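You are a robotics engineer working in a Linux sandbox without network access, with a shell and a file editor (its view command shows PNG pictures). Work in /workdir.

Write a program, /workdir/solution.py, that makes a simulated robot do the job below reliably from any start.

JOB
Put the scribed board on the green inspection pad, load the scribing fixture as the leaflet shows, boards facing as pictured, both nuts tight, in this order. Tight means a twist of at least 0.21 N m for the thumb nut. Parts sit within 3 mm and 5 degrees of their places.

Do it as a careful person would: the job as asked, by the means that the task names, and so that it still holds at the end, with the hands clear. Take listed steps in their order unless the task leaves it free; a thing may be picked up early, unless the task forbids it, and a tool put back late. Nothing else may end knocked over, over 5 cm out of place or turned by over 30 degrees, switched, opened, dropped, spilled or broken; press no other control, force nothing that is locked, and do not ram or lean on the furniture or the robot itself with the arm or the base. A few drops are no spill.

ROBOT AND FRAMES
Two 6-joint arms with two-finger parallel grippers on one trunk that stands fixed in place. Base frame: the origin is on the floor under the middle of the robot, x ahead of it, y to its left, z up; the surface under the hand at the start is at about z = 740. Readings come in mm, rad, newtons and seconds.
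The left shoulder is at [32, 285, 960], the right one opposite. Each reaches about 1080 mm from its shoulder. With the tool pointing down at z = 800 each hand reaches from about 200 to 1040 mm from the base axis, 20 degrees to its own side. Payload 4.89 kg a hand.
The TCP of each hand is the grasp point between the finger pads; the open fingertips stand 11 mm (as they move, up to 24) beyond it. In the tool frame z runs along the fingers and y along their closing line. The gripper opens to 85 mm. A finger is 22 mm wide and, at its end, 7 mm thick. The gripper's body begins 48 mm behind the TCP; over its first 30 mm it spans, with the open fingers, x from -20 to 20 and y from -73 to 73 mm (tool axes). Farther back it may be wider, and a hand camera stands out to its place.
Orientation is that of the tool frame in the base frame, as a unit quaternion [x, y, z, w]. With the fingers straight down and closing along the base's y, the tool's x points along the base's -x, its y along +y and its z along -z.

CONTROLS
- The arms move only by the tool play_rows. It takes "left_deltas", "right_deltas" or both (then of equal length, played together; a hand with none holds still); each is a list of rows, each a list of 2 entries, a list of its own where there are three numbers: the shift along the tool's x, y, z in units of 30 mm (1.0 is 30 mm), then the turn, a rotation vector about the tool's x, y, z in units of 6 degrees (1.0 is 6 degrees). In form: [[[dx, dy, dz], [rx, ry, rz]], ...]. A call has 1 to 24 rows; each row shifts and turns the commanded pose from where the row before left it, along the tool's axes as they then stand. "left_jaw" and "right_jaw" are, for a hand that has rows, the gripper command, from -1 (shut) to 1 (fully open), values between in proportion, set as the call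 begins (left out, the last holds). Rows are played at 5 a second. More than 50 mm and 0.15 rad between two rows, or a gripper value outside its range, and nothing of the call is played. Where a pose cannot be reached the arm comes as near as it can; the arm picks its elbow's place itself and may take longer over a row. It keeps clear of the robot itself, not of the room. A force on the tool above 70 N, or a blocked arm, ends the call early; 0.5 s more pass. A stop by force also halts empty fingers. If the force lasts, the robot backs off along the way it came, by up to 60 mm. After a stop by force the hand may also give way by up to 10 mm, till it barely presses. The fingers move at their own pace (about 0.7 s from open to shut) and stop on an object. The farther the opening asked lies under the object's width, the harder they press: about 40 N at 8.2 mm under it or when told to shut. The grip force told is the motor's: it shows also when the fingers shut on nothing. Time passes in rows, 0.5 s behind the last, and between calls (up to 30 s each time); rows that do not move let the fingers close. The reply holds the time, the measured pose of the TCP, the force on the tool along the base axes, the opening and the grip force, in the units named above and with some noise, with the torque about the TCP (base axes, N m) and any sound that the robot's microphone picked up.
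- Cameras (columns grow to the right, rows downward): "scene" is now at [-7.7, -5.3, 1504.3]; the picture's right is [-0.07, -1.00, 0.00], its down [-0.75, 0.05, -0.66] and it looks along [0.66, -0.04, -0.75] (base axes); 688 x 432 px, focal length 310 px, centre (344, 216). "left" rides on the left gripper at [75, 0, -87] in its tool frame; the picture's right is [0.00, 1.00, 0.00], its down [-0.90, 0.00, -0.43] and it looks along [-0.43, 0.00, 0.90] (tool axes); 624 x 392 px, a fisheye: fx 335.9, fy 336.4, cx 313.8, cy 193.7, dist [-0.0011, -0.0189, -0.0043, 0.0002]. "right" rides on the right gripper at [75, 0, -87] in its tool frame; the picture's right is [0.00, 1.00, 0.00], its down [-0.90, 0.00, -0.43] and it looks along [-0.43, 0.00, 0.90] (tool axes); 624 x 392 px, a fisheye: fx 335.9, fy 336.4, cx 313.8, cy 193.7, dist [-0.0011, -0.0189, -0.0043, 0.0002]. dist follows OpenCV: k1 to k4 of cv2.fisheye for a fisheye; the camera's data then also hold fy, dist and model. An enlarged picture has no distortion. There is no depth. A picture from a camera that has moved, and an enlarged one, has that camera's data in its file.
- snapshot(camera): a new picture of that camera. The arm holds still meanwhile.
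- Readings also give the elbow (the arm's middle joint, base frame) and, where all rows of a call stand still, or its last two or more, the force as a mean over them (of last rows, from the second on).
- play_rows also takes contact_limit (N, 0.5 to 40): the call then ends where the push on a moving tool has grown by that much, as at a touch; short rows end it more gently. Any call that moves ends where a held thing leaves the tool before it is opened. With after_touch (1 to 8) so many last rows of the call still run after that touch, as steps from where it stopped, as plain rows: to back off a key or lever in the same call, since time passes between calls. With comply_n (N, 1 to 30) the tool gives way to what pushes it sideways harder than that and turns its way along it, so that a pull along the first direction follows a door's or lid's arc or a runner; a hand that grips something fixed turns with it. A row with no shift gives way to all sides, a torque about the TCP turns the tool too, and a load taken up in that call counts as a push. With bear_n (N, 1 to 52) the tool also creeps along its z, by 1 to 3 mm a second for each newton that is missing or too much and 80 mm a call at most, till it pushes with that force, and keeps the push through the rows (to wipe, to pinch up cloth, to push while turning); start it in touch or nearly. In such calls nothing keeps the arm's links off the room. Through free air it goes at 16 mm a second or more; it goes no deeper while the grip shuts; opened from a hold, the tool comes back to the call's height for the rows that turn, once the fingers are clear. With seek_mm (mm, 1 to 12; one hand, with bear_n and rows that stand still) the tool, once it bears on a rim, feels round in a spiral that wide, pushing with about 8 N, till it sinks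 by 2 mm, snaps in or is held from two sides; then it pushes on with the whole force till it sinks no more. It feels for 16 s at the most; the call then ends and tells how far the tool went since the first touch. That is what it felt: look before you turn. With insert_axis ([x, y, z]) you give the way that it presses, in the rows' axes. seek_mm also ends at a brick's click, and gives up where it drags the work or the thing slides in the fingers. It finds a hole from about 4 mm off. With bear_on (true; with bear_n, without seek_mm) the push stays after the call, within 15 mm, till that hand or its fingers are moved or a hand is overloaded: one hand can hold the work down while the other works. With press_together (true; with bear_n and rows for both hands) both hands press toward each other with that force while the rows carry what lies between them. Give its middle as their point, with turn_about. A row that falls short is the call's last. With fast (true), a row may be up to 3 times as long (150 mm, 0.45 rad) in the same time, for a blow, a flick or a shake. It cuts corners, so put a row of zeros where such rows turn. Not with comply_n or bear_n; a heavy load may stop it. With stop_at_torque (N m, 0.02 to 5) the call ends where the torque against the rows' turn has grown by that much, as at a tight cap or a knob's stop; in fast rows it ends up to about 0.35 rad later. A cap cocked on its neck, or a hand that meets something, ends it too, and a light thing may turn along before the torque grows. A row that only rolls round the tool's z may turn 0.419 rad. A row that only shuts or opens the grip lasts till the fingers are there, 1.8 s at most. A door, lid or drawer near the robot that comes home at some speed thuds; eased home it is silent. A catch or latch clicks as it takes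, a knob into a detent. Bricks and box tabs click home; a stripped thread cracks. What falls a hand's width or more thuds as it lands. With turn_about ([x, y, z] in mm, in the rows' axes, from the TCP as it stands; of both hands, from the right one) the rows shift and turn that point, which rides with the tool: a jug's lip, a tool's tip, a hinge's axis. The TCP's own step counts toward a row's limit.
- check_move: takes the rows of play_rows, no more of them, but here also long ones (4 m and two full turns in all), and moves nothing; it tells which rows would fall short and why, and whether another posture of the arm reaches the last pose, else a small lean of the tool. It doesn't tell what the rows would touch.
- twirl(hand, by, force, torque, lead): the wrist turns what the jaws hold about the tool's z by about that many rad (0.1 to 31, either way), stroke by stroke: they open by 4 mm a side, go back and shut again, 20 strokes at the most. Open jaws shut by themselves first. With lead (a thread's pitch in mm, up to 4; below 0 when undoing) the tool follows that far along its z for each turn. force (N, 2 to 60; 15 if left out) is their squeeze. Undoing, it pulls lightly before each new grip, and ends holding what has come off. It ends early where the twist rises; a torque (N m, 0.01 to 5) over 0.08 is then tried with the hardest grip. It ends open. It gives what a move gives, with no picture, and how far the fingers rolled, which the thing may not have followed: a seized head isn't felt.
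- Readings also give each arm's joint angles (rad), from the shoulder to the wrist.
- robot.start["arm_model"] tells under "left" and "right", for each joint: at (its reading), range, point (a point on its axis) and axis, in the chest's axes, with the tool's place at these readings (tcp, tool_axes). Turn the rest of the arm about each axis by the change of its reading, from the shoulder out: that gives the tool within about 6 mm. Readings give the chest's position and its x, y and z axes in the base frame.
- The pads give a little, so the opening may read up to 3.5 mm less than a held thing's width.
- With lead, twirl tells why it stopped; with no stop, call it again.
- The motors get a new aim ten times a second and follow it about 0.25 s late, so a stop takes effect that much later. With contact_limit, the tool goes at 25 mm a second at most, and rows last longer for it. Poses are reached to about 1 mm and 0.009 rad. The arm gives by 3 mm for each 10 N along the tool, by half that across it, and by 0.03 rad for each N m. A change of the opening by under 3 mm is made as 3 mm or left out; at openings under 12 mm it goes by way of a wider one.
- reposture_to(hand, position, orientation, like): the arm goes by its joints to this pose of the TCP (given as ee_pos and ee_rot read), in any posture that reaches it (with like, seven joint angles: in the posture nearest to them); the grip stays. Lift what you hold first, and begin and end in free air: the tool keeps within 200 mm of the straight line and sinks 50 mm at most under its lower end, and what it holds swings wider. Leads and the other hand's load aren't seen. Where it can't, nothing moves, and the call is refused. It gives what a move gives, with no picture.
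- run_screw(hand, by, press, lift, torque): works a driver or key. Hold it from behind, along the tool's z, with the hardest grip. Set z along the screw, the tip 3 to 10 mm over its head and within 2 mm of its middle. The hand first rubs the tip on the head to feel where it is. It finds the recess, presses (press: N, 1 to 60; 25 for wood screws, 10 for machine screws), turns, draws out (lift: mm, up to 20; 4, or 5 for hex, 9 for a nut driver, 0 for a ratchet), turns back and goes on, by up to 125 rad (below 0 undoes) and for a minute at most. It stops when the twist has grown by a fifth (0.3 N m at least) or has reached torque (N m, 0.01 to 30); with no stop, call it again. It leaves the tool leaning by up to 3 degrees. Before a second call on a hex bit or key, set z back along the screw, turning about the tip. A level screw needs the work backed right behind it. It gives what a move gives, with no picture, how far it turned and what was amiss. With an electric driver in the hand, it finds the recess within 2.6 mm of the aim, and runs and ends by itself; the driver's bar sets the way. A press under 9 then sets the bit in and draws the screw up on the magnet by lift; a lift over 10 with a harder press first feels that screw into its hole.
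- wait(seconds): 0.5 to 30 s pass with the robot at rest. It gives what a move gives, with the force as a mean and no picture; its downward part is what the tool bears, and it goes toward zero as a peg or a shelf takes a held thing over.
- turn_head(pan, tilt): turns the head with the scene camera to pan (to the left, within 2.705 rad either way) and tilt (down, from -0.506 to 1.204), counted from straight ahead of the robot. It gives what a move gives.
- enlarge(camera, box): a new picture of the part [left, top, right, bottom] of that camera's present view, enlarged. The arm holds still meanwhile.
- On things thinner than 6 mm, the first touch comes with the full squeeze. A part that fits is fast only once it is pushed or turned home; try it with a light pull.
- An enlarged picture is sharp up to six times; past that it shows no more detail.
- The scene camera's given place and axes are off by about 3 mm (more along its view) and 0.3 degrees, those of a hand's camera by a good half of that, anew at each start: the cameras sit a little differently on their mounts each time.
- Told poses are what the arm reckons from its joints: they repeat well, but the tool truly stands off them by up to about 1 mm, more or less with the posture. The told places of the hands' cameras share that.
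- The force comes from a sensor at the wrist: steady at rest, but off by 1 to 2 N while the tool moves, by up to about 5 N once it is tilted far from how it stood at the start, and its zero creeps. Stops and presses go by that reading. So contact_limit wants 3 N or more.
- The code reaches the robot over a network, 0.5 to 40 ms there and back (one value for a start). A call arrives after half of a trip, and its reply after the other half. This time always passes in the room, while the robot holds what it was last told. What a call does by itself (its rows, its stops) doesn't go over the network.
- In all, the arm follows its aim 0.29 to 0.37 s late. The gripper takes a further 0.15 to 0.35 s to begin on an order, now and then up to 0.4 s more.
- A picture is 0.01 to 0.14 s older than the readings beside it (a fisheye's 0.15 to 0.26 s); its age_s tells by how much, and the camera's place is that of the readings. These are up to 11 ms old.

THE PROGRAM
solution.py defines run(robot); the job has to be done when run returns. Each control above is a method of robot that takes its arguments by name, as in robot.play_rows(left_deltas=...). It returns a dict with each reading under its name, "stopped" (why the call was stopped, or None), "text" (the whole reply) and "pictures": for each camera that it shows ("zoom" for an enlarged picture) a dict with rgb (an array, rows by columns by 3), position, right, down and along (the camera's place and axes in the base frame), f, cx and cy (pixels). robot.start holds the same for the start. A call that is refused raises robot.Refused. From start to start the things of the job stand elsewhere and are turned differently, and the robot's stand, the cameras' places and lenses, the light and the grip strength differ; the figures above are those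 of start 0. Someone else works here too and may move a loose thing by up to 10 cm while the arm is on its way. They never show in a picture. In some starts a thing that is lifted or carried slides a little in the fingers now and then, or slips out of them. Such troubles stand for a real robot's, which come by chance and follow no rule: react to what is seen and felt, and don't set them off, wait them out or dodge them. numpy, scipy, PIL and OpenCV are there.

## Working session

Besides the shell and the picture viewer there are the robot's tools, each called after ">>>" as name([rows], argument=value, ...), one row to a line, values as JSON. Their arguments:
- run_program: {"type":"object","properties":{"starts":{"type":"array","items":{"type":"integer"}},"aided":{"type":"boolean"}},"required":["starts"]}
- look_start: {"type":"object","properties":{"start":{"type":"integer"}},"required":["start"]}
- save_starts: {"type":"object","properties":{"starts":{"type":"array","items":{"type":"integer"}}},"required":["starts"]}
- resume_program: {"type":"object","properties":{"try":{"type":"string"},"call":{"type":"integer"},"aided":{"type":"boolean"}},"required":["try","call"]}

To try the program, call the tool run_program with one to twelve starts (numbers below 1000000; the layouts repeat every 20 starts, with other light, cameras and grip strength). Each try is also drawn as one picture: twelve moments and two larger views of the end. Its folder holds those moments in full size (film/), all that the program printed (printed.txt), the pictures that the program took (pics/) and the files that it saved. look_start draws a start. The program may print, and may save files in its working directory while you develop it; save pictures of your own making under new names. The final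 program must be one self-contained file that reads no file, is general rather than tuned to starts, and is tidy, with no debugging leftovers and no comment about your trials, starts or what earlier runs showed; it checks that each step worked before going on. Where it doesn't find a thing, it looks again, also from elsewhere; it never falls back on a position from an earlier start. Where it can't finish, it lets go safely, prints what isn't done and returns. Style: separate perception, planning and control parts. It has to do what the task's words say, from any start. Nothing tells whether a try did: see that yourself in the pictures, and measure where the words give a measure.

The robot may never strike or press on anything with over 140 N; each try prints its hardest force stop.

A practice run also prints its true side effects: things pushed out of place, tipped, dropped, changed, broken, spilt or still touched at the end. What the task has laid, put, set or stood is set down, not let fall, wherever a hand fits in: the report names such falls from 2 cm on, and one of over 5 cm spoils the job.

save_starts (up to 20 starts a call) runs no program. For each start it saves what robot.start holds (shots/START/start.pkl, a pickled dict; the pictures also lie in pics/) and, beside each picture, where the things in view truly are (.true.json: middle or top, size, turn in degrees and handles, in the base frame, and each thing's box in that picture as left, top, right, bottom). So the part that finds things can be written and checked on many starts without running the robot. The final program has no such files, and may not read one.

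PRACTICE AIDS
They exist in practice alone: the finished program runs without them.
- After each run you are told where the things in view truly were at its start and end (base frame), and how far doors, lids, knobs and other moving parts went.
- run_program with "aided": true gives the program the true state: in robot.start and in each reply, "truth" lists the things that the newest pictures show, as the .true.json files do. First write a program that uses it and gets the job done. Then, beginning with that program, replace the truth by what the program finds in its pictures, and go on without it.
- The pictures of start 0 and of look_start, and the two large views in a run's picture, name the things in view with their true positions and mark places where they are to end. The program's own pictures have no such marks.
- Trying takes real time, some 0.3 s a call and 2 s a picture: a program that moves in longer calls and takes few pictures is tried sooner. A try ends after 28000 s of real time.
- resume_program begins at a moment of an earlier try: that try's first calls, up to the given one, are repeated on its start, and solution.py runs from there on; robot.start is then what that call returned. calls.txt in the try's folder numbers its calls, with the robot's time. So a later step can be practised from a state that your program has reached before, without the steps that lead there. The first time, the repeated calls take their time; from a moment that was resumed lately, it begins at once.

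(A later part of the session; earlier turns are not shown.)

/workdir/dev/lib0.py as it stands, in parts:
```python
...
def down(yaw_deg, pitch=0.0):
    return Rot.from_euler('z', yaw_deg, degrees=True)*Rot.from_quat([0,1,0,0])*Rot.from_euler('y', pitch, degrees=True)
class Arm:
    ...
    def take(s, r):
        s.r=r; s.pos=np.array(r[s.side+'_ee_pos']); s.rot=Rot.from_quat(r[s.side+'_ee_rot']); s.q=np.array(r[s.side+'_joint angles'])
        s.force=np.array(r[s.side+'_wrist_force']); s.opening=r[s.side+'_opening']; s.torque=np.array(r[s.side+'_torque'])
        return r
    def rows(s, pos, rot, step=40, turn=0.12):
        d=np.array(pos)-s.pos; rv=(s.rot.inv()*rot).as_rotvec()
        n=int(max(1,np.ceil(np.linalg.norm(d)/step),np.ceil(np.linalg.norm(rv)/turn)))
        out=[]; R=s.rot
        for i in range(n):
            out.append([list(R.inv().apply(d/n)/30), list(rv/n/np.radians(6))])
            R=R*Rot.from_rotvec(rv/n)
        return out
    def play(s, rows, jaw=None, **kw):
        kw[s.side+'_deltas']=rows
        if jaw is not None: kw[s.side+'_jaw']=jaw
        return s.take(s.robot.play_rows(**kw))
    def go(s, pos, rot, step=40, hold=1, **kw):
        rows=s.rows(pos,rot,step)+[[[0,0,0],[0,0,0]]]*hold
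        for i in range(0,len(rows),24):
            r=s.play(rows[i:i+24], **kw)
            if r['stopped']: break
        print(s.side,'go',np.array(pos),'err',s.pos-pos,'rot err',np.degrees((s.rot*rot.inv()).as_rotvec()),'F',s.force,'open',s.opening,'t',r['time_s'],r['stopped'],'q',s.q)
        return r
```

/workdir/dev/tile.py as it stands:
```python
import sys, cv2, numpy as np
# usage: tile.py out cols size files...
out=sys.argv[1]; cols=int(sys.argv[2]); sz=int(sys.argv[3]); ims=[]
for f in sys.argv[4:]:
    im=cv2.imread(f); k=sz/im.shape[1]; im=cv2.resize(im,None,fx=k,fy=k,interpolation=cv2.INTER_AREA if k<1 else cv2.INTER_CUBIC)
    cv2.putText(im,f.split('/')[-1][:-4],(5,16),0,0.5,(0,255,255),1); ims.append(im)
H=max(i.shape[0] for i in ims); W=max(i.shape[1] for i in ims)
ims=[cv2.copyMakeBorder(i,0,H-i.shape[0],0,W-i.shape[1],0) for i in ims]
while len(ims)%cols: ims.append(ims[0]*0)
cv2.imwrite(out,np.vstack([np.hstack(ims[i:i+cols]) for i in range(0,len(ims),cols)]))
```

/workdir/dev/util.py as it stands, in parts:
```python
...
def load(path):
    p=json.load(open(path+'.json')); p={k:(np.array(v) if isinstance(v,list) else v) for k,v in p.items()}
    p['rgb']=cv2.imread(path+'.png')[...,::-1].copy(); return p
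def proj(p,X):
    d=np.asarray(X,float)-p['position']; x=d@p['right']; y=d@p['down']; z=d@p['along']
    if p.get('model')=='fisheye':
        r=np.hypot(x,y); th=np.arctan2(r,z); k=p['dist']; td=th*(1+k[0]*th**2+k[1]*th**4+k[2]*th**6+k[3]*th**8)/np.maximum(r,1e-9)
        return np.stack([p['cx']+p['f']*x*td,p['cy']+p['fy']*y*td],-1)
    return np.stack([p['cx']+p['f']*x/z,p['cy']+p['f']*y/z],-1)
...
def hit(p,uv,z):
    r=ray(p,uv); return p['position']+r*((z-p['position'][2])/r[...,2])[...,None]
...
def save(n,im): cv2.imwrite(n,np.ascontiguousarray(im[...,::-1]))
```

View /workdir/out/a.png

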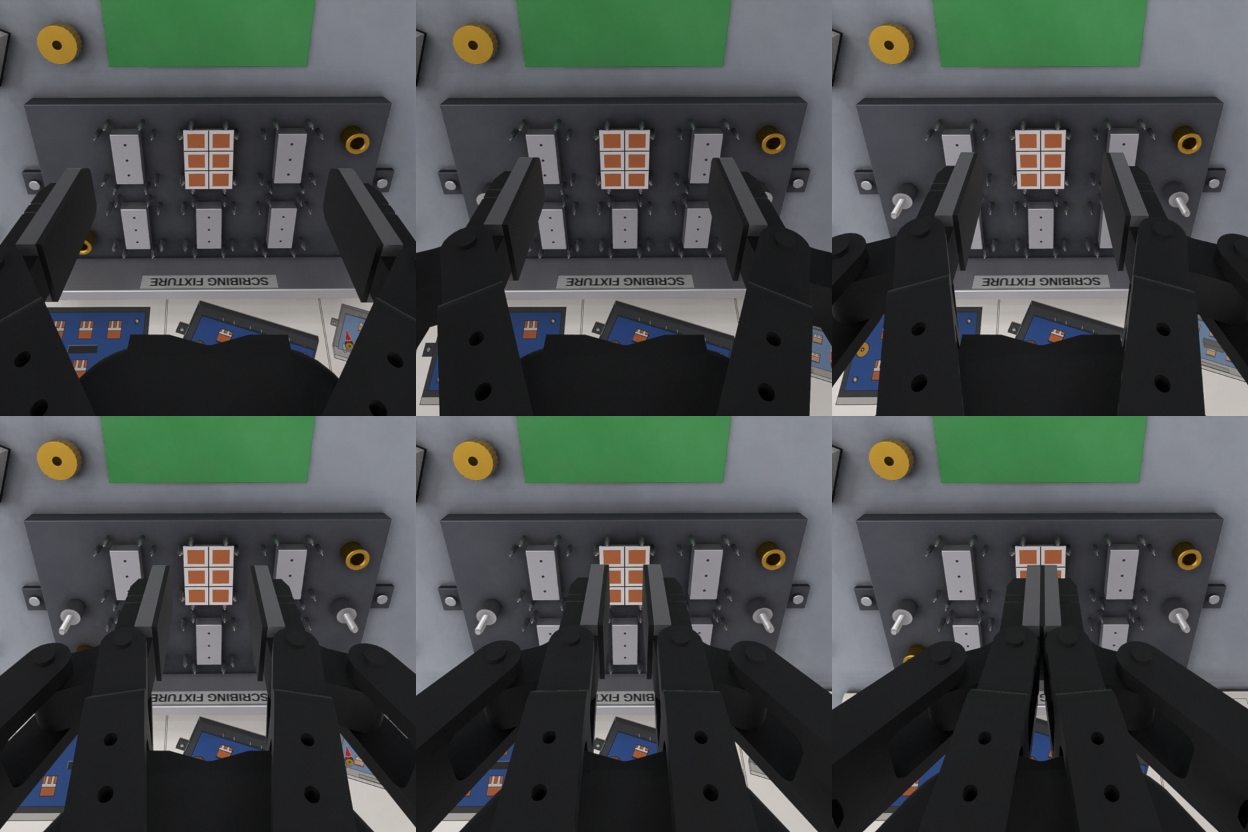

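```bash
cd /workdir; cat > dev/e3.py <<'EOF'
def run(robot):
    L=Arm(robot,'left'); R=Arm(robot,'right')
    def sync():
        r=robot.wait(seconds=0.5); L.take(r); R.take(r)
    Z=[[0,0,0],[0,0,0]]
    R.go([420,-100,790],down(0))
    for op in (85,64,48,38,28,20,10):
        R.play([Z]*3,jaw=op/42.5-1)
        R.go([420,-100,772],down(0))
        r=R.play(R.rows([420,-100,742],down(0),step=2),contact_limit=4)
        a=(R.pos.copy(),R.force.copy()); sync()
        print('TOUCH',op,R.opening,a,R.pos,R.force,r['stopped'])
        R.play([[[0,0,-20/30],[0,0,0]]])
    R.go([500,-60,900],down(0),jaw=38/42.5-1)
    R.go([500,-60,900],down(90))
    L.go([500,250,950],down(-90))
    L.go([500,80,850],down(-90,-55))
    robot.enlarge(camera='left',box=[150,0,474,300])
    sync(); print(R.pos,R.rot.as_quat())
    R.go([500,-60,900],down(0))
    robot.enlarge(camera='left',box=[150,0,474,300])
    L.go([500,300,1000],down(0))
    R.go([600,-133,900],down(0),jaw=1)
    R.go([590,-133,800],down(0,-45))
    robot.enlarge(camera='right',box=[250,150,380,280])
    R.go([560,-133,850],down(0))
    R.go([460,-125,850],down(0))
    R.go([470,-125,775],down(0,-50))
    robot.enlarge(camera='right',box=[250,120,380,250])
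    R.go([470,-125,850],down(0))
    R.go([700,-345,860],down(-45))
    R.go([675,-320,775],down(-45,-50))
    robot.enlarge(camera='right',box=[200,100,424,280])
    R.go([700,-345,860],down(-45))
    R.go([720,-513,860],down(45))
    R.go([710,-523,775],down(45,-50))
    robot.enlarge(camera='right',box=[200,100,424,280])
    robot.enlarge(camera='right',box=[350,100,560,280])
EOF
cat dev/lib0.py dev/e3.py > solution.py
```

```text
(no output)
```

>>> run_program(starts=[0])

```text
start 0: the program ran to its end; ended at 95 s after 61 calls; force stops 0; side effects: none; picture: runs/005_start0/film.png
truly, at the start (base frame, mm): scribed board middle [629.0, -20.0, 765.0], turned -90.0 degrees; green inspection pad top [515.0, -20.0, 742.0], turned 90.0 degrees; small copper board middle [677.0, 386.0, 759.0], turned -113.0 degrees; small copper board middle [650.0, 328.0, 759.0], turned 63.0 degrees; small copper board middle [623.0, 270.0, 759.0], turned -118.0 degrees; small copper board middle [611.0, 416.0, 759.0], turned 68.0 degrees; small copper board middle [585.0, 358.0, 759.0], turned -114.0 degrees; small copper board middle [558.0, 300.0, 759.0], turned 62.0 degrees; window mask middle [794.0, -439.0, 755.0], turned -45.0 degrees; locating pin middle [546.0, -193.0, 766.0], turned 66.0 degrees; locating pin middle [528.0, -234.0, 766.0], turned 66.0 degrees; thumb nut middle [719.0, -244.0, 747.0], turned -32.0 degrees; thumb nut middle [540.0, -125.0, 747.0], turned 10.0 degrees; pin holder middle [517.0, -259.0, 748.0], turned -114.0 degrees; feed plate middle [617.0, 343.0, 749.0], turned -115.0 degrees; leaflet middle [879.0, -12.0, 873.0], turned -90.0 degrees
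truly, at the end (base frame, mm): scribed board middle [629.0, -20.0, 765.0], turned -90.0 degrees; green inspection pad top [515.0, -20.0, 742.0], turned 90.0 degrees; small copper board middle [677.0, 386.0, 759.0], turned -113.0 degrees; small copper board middle [650.0, 328.0, 759.0], turned 63.0 degrees; small copper board middle [623.0, 270.0, 759.0], turned -118.0 degrees; small copper board middle [611.0, 416.0, 759.0], turned 68.0 degrees; small copper board middle [585.0, 358.0, 759.0], turned -114.0 degrees; small copper board middle [558.0, 300.0, 759.0], turned 62.0 degrees; window mask middle [794.0, -439.0, 755.0], turned -45.0 degrees; locating pin middle [546.0, -193.0, 766.0], turned 66.0 degrees; locating pin middle [528.0, -234.0, 766.0], turned 66.0 degrees; thumb nut middle [719.0, -244.0, 747.0], turned -32.0 degrees; thumb nut middle [540.0, -125.0, 747.0], turned 10.0 degrees; feed plate middle [617.0, 343.0, 749.0], turned -115.0 degrees; pin holder middle [517.0, -259.0, 748.0], turned -114.0 degrees; brown mailer left inner wall middle [480.0, -877.0, 741.0], turned to 0.0 degrees (shut 90.0, open 0.0)
truly, parts that move: brown mailer left inner wall turns from 90 (shut) to 0 (open) degrees: 0 at the start, 0 to 0 on the way, 0 at the end
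 rot err [-0.16  0.    0.  ] F [ 0.3 -0.4  0.2] open 38.4 t 54.1 None q [ 0.45  0.31  0.    1.86  2.17  1.57 -1.12]
left go [500 250 950] err [-0.6 -0.2  0.3] rot err [-0.16 -0.   -0.  ] F [ 0.3 -0.2  0.1] open 85.1 t 57.8 None q [ 0.08  0.02  0.    2.06  2.08  1.57 -1.49]
left go [500  80 850] err [0.8 0.  0.3] rot err [ 0.35  0.07 -0.04] F [ 0.5  0.3 -0.6] open 85.1 t 60.2 None q [ 0.02  0.44  0.    2.27  2.74  0.62 -1.54]
[499.9 -60.2 900.1] [-0.71  0.71 -0.   -0.  ]
right go [500 -60 900] err [-0.2  0.   0.1] rot err [-0.11  0.34  0.11] F [ 0.1 -0.2  0.2] open 38.4 t 64.9 None q [0.45 0.31 0.   1.86 2.17 1.57 0.45]
left go [ 500  300 1000] err [-0.8 -0.1  0.3] rot err [-0.11 -0.11  0.  ] F [ 0.5  0.3 -0.6] open 85.1 t 68.8 None q [-0.03 -0.07  0.    2.01  1.94  1.57 -0.03]
right go [ 600 -133  900] err [ 0.  -0.8 -0.1] rot err [-0.23 -0.23  0.23] F [-0.2 -0.8 -0.1] open 84.8 t 70.5 None q [0.27 0.4  0.   1.74 2.14 1.57 0.27]
right go [ 590 -133  800] err [0.  1.1 0.3] rot err [ 0.3  -0.18 -0.12] F [-0.2 -0.2  1.9] open 84.8 t 72.7 None q [0.38 0.7  0.   2.2  3.66 1.84 0.28]
right go [ 560 -133  850] err [0.1 0.1 0.4] rot err [-0.23  0.11 -0.34] F [ 0.7 -0.8 -0.2] open 84.8 t 75.0 None q [0.29 0.4  0.   1.89 2.29 1.57 0.29]
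right go [ 460 -125  850] err [-0.2 -1.2 -0.7] rot err [0.34 0.   0.23] F [ 0.7  0.  -0.3] open 84.8 t 76.4 None q [0.36 0.25 0.   2.12 2.37 1.57 0.35]
right go [ 470 -125  775] err [ 0.3 -0.2  0.1] rot err [-0.1  -0.31  0.21] F [0.2 0.2 1.6] open 84.8 t 78.8 None q [0.55 0.82 0.   2.41 4.03 1.98 0.37]
right go [ 470 -125  850] err [0.  0.3 0. ] rot err [0.   0.23 0.  ] F [ 0.2 -0.8 -0.2] open 84.8 t 81.3 None q [0.35 0.27 0.   2.09 2.36 1.57 0.35]
right go [ 700 -345  860] err [ 0.  -0.4  0. ] rot err [-0.02  0.26 -0.03] F [0.3 0.  0. ] open 84.8 t 83.8 None q [-0.09  0.52  0.    1.67  2.18  1.57  0.69]
right go [ 675 -320  775] err [ 0.1 -0.3  0. ] rot err [-0.01 -0.24 -0.01] F [ 0.  -1.1  1.2] open 84.8 t 86.2 None q [0.19 0.83 0.   2.   3.42 2.26 0.76]
right go [ 700 -345  860] err [-0.4  0.1  0.1] rot err [ 0.12 -0.3  -0.13] F [ 0.1 -0.3 -0.3] open 84.8 t 88.7 None q [-0.09  0.52  0.    1.68  2.2   1.57  0.69]
right go [ 720 -513  860] err [ 0.1 -0.1 -0.5] rot err [-0.13  0.32  0.03] F [ 0.5 -0.1  0.4] open 84.8 t 92.3 None q [-0.34  0.56  0.    1.59  2.15  1.57 -1.13]
right go [ 710 -523  775] err [ 0.6 -0.1  1. ] rot err [-0.05 -0.1  -0.01] F [-0.9 -0.3  0. ] open 84.8 t 94.8 None q [-0.66  0.75  0.    1.96  2.85  0.71 -1.38]
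```

```bash
cd /workdir; grep TOUCH runs/005_start0/printed.txt | cut -c1-330; python3 dev/tile.py out/a.png 3 520 runs/005_start0/pics/*zoom.png;  ls runs/005_start0/pics/*zoom.png
```

```text
TOUCH 85 85.1 (array([419.6, -99.8, 751. ]), array([-0.1, -0.2,  0.3])) [419.6 -99.8 751. ] [-0.1 -0.8 -0.2] stopped in row 13 (right hand): the force on the tool changed by as much as was asked; the commanded pose now lies on the row's line, as far along as the tool got
TOUCH 64 64.3 (array([ 420.1, -100.6,  757.7]), array([0.1, 0. , 0.3])) [ 420.1 -100.6  757.7] [0. 0. 0.] stopped in row 10 (right hand): the force on the tool changed by as much as was asked; the commanded pose now lies on the row's line, as far along as the tool got
TOUCH 48 48.3 (array([ 419.8, -100.3,  761.4]), array([ 0.6, -0.4,  0.9])) [ 419.8 -100.3  761.4] [ 0.  -0.1  0.6] stopped in row 8 (right hand): the force on the tool changed by as much as was asked; the commanded pose now lies on the row's line, as far along as the tool got
TOUCH 38 38.4 (array([ 420.2, -100.1,  762.6]), array([ 0.2, -0.3,  0.6])) [ 420.1 -100.1  762.6] [ 0.1 -0.1  0.3] stopped in row 7 (right hand): the force on the tool changed by as much as was asked; the commanded pose now lies on the row's line, as far along as the tool got
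TOUCH 28 28.5 (array([ 420.5, -100.3,  763.8]), array([ 0.6, -0.6,  0.5])) [ 420.5 -100.2  763.8] [ 0.6 -0.1  0.5] stopped in row 7 (right hand): the force on the tool changed by as much as was asked; the commanded pose now lies on the row's line, as far along as the tool got
TOUCH 20 20.5 (array([ 419.1, -100.1,  764.1]), array([ 0. , -0.5,  0.7])) [ 419.1 -100.1  764.1] [ 0.2 -0.6  0.3] stopped in row 6 (right hand): the force on the tool changed by as much as was asked; the commanded pose now lies on the row's line, as far along as the tool got
TOUCH 10 10.2 (array([420.3, -99.8, 764.2]), array([ 0.3, -0.5,  0.3])) [420.3 -99.8 764.2] [ 0.3 -0.4  0.3] stopped in row 6 (right hand): the force on the tool changed by as much as was asked; the commanded pose now lies on the row's line, as far along as the tool got
runs/005_start0/pics/050_zoom.png
runs/005_start0/pics/053_zoom.png
runs/005_start0/pics/058_zoom.png
runs/005_start0/pics/063_zoom.png
runs/005_start0/pics/068_zoom.png
runs/005_start0/pics/074_zoom.png
runs/005_start0/pics/075_zoom.png
```

View /workdir/out/a.png

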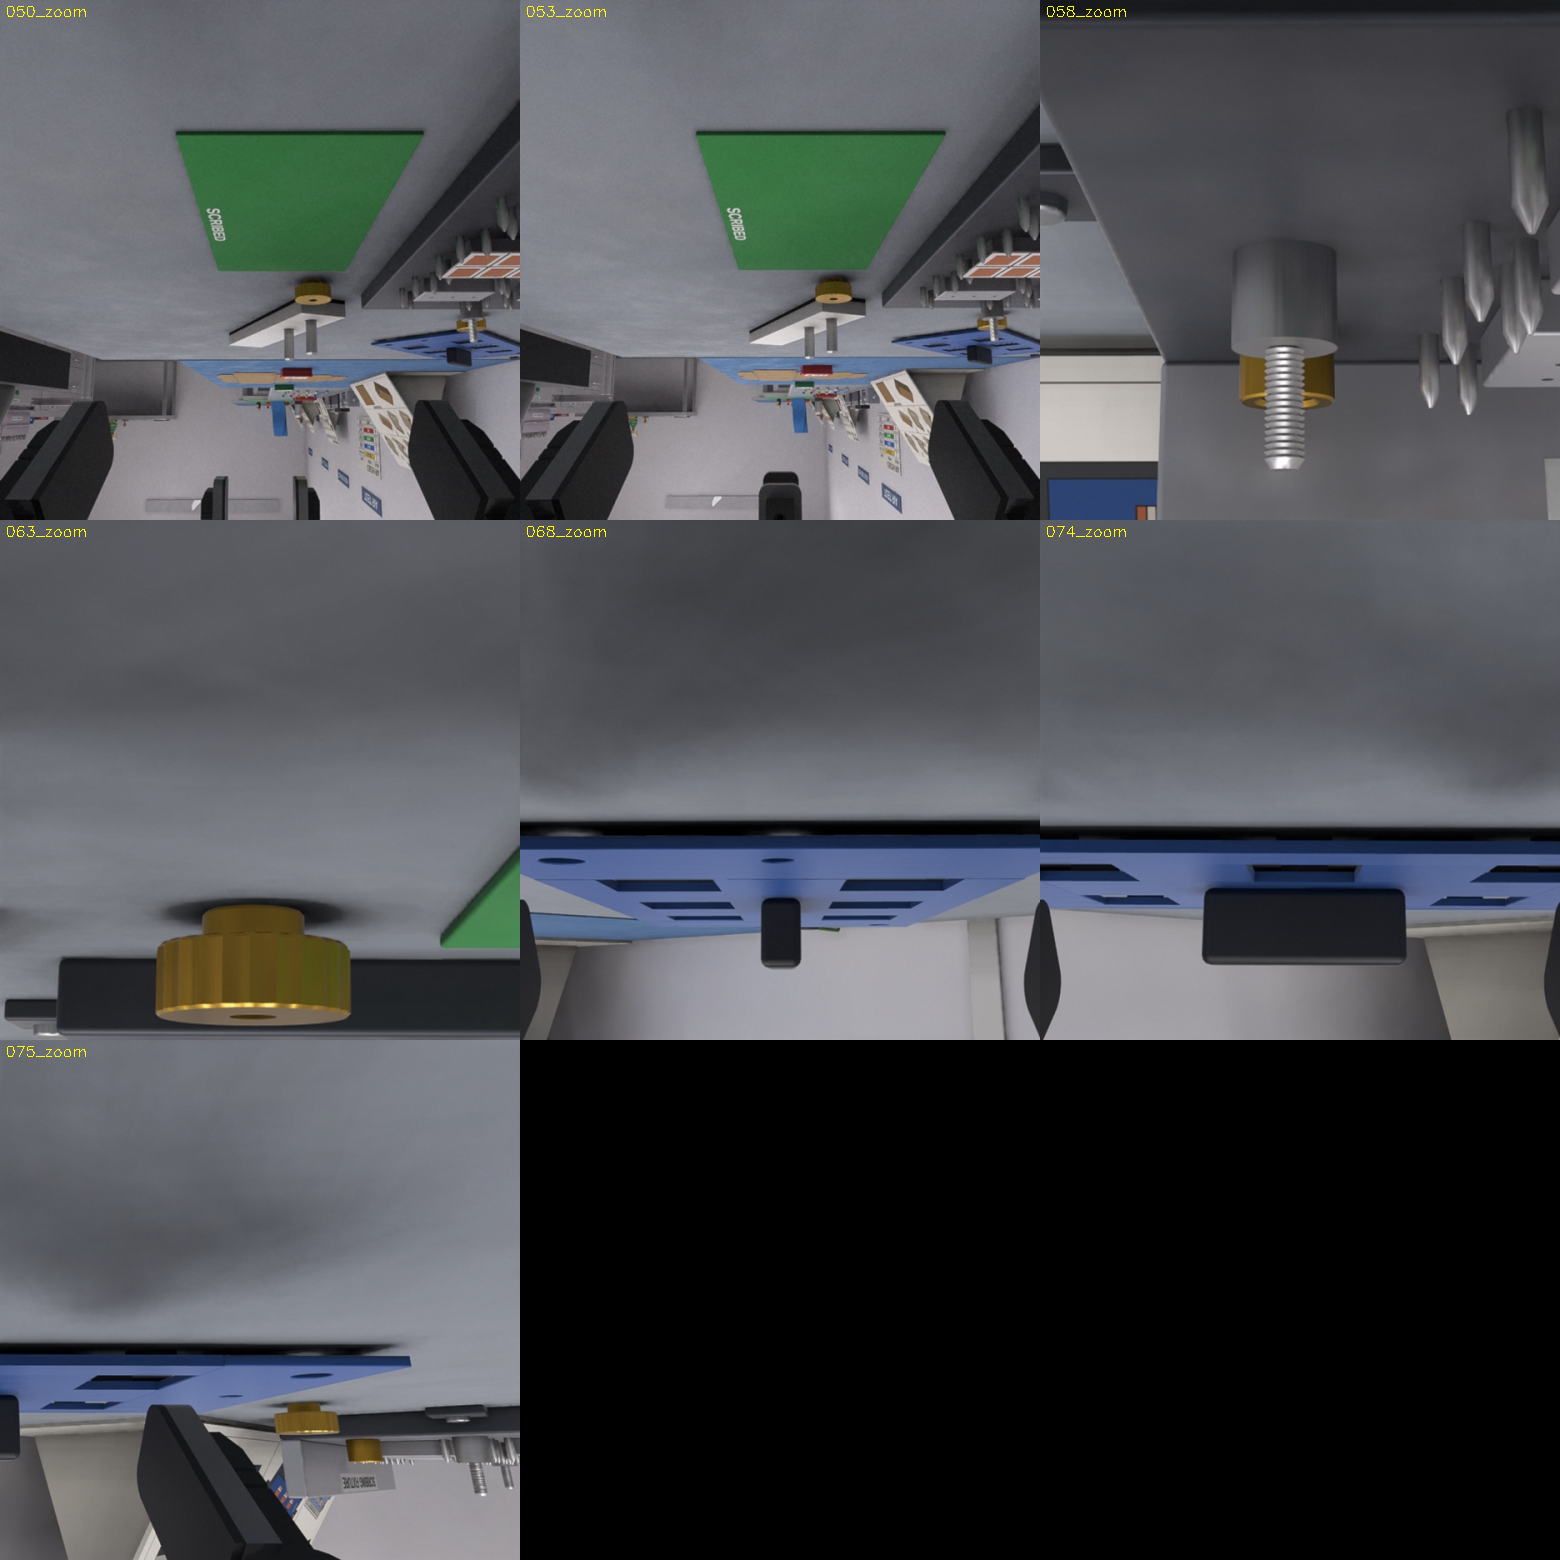

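```bash
cd /workdir; cat > /tmp/a.py <<'EOF'
import sys; sys.path.insert(0,'dev')
from util import *
def corr(p,x=np.array([0.08,-1.61,-2.6,-0.08,0.1,-0.1])):
    A=np.stack([p['right'],p['down'],p['along']],1); q=dict(p); q['position']=p['position']+A@x[:3]
    B=A@Rot.from_rotvec(x[3:6]/57.3).as_matrix(); q['right'],q['down'],q['along']=B.T; return q
def vert(p,c,yaw,hw,z0,z1,res,grid=5):
    a=np.arange(-hw,hw,res); z=np.arange(z1,z0,-res); A,Z=np.meshgrid(a,z); d=np.array([np.cos(np.radians(yaw)),np.sin(np.radians(yaw))])
    uv=proj(p,np.stack([c[0]+A*d[0],c[1]+A*d[1],Z],-1)).astype(np.float32); im=cv2.remap(p['rgb'],uv[...,0],uv[...,1],cv2.INTER_CUBIC)
    im=(255*(im/255.)**0.6).astype(np.uint8); o=im.copy()
    for g in range(int(z0//grid+1)*grid,int(z1),grid):
        r=int(round((z1-g)/res)); cv2.line(o,(0,r),(2000,r),(255,0,0),1); cv2.putText(im,str(g),(2,r-2),0,0.35,(255,0,0),1)
    for g in range(-int(hw//grid)*grid,int(hw),grid):
        r=int(round((hw+g)/res)); cv2.line(o,(r,0),(r,2000),(255,0,0),1); cv2.putText(im,str(g),(r+2,10),0,0.35,(255,0,0),1)
    return cv2.addWeighted(im,0.7,o,0.3,0)
P='runs/005_start0/pics/'
a=vert(corr(load(P+'058_zoom')),(664.3,-132.1),-90,15,750,795,0.1)
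b=vert(corr(load(P+'063_zoom')),(539.5,-124.1),-90,18,730,775,0.1)
c=vert(corr(load(P+'074_zoom')),(793.5-6*.707,-438.5-6*.707),-45,35,730,775,0.1)
d=vert(corr(load(P+'074_zoom')),(793.5-70*.707,-438.5-70*.707),-45,35,730,775,0.1)
e=vert(load(P+'050_zoom'),(500,-50),0,33,870,915,0.1)
save('out/a.png',np.vstack([np.hstack([a,b,c]),np.hstack([d,e])]))
p=corr(load('runs/003_start0/pics/027_zoom'))
for uv in [(741-624,211),(1139-624,211),(780-624,399),(1101-624,399)]:
    print([hit(p,uv,z) for z in (746,748,750)])
EOF
python3 /tmp/a.py
```

```text
[array([ 836.32, -578.37,  746.  ]), array([ 835.58, -577.73,  748.  ]), array([ 834.84, -577.08,  750.  ])]
[array([ 653.5 , -396.88,  746.  ]), array([ 654.15, -397.62,  748.  ]), array([ 654.8 , -398.35,  750.  ])]
[array([ 934.84, -479.93,  746.  ]), array([ 933.36, -480.03,  748.  ]), array([ 931.87, -480.14,  750.  ])]
[array([ 750.51, -297.12,  746.  ]), array([ 750.42, -298.61,  748.  ]), array([ 750.33, -300.1 ,  750.  ])]
```

View /workdir/out/a.png

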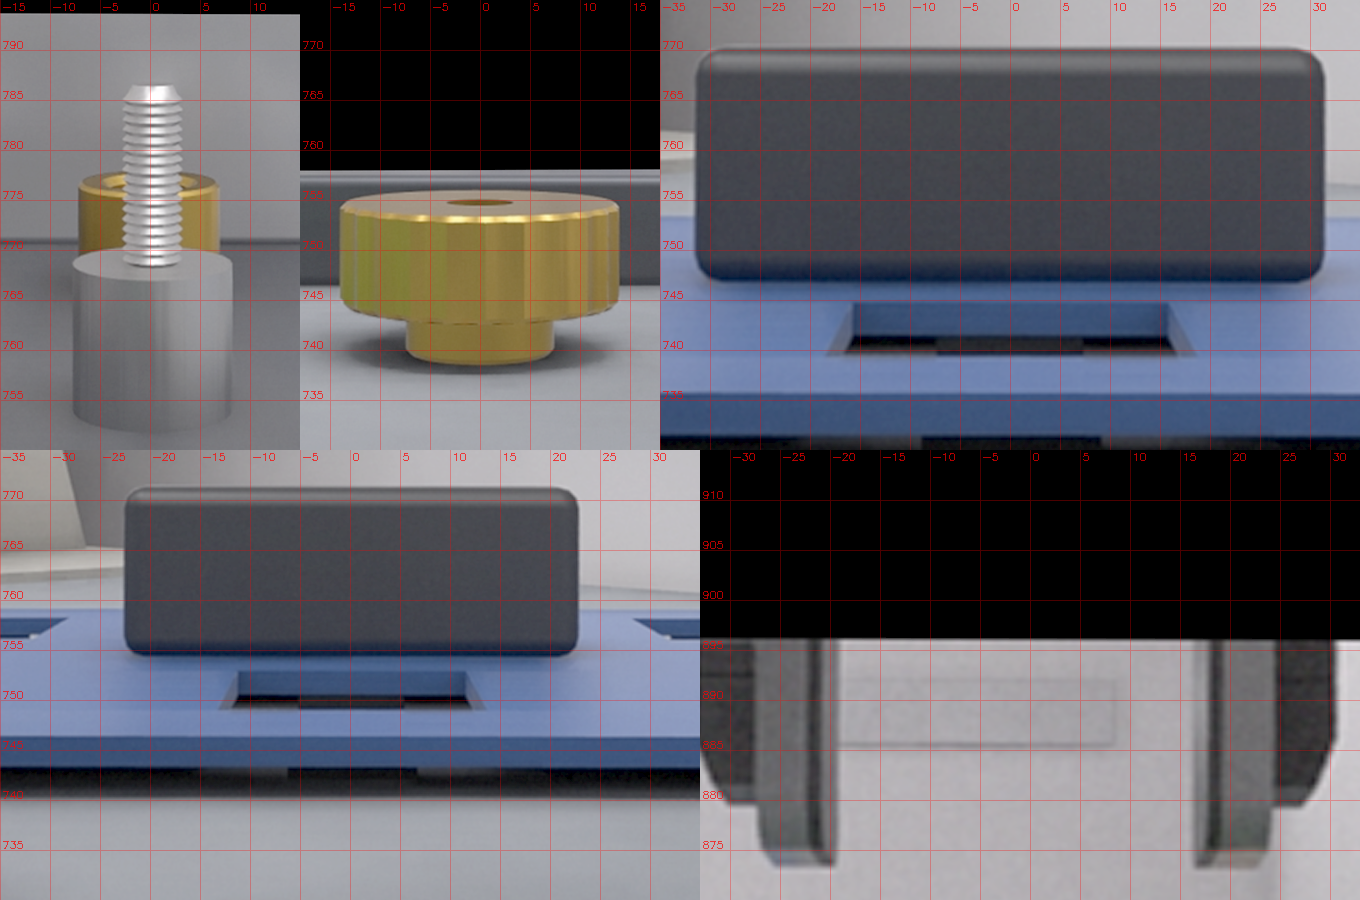

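```bash
cd /workdir; cat > dev/e4.py <<'EOF'
def run(robot):
    L=Arm(robot,'left'); R=Arm(robot,'right')
    a=L.rows([480,400,1050],down(0)); b=R.rows([480,-430,1050],down(0)); n=max(len(a),len(b)); Z=[[0,0,0],[0,0,0]]
    robot.play_rows(left_deltas=a+[Z]*(n-len(a)),right_deltas=b+[Z]*(n-len(b)))
    robot.turn_head(pan=0.0,tilt=0.85)
    r=robot.snapshot(camera='scene'); p=r['pictures']['scene']
    def box(P):
        d=np.array(P,float)-p['position']; z=d@p['along']; uv=np.stack([p['cx']+p['f']*(d@p['right'])/z,p['cy']+p['f']*(d@p['down'])/z],1)
        return [int(v) for v in (*uv.min(0),*uv.max(0))]
    T=robot.start['truth']; c=[t for t in T if t['name']=='scribed board'][0]['centre']
    for y0,y1 in ((-600,-100),(-250,300),(100,600)):
        robot.enlarge(camera='scene',box=box([[x,y,740] for x in (380,1000) for y in (y0,y1)]))
    robot.enlarge(camera='scene',box=box([[c[0]+150,c[1]+y,740] for y in (-230,330)]+[[c[0]+290,c[1]+y,1005] for y in (-230,330)]))
    pickle.dump(T,open('truth.pkl','wb'))
EOF
cat dev/lib0.py dev/e4.py > solution.py
```

```text
(no output)
```

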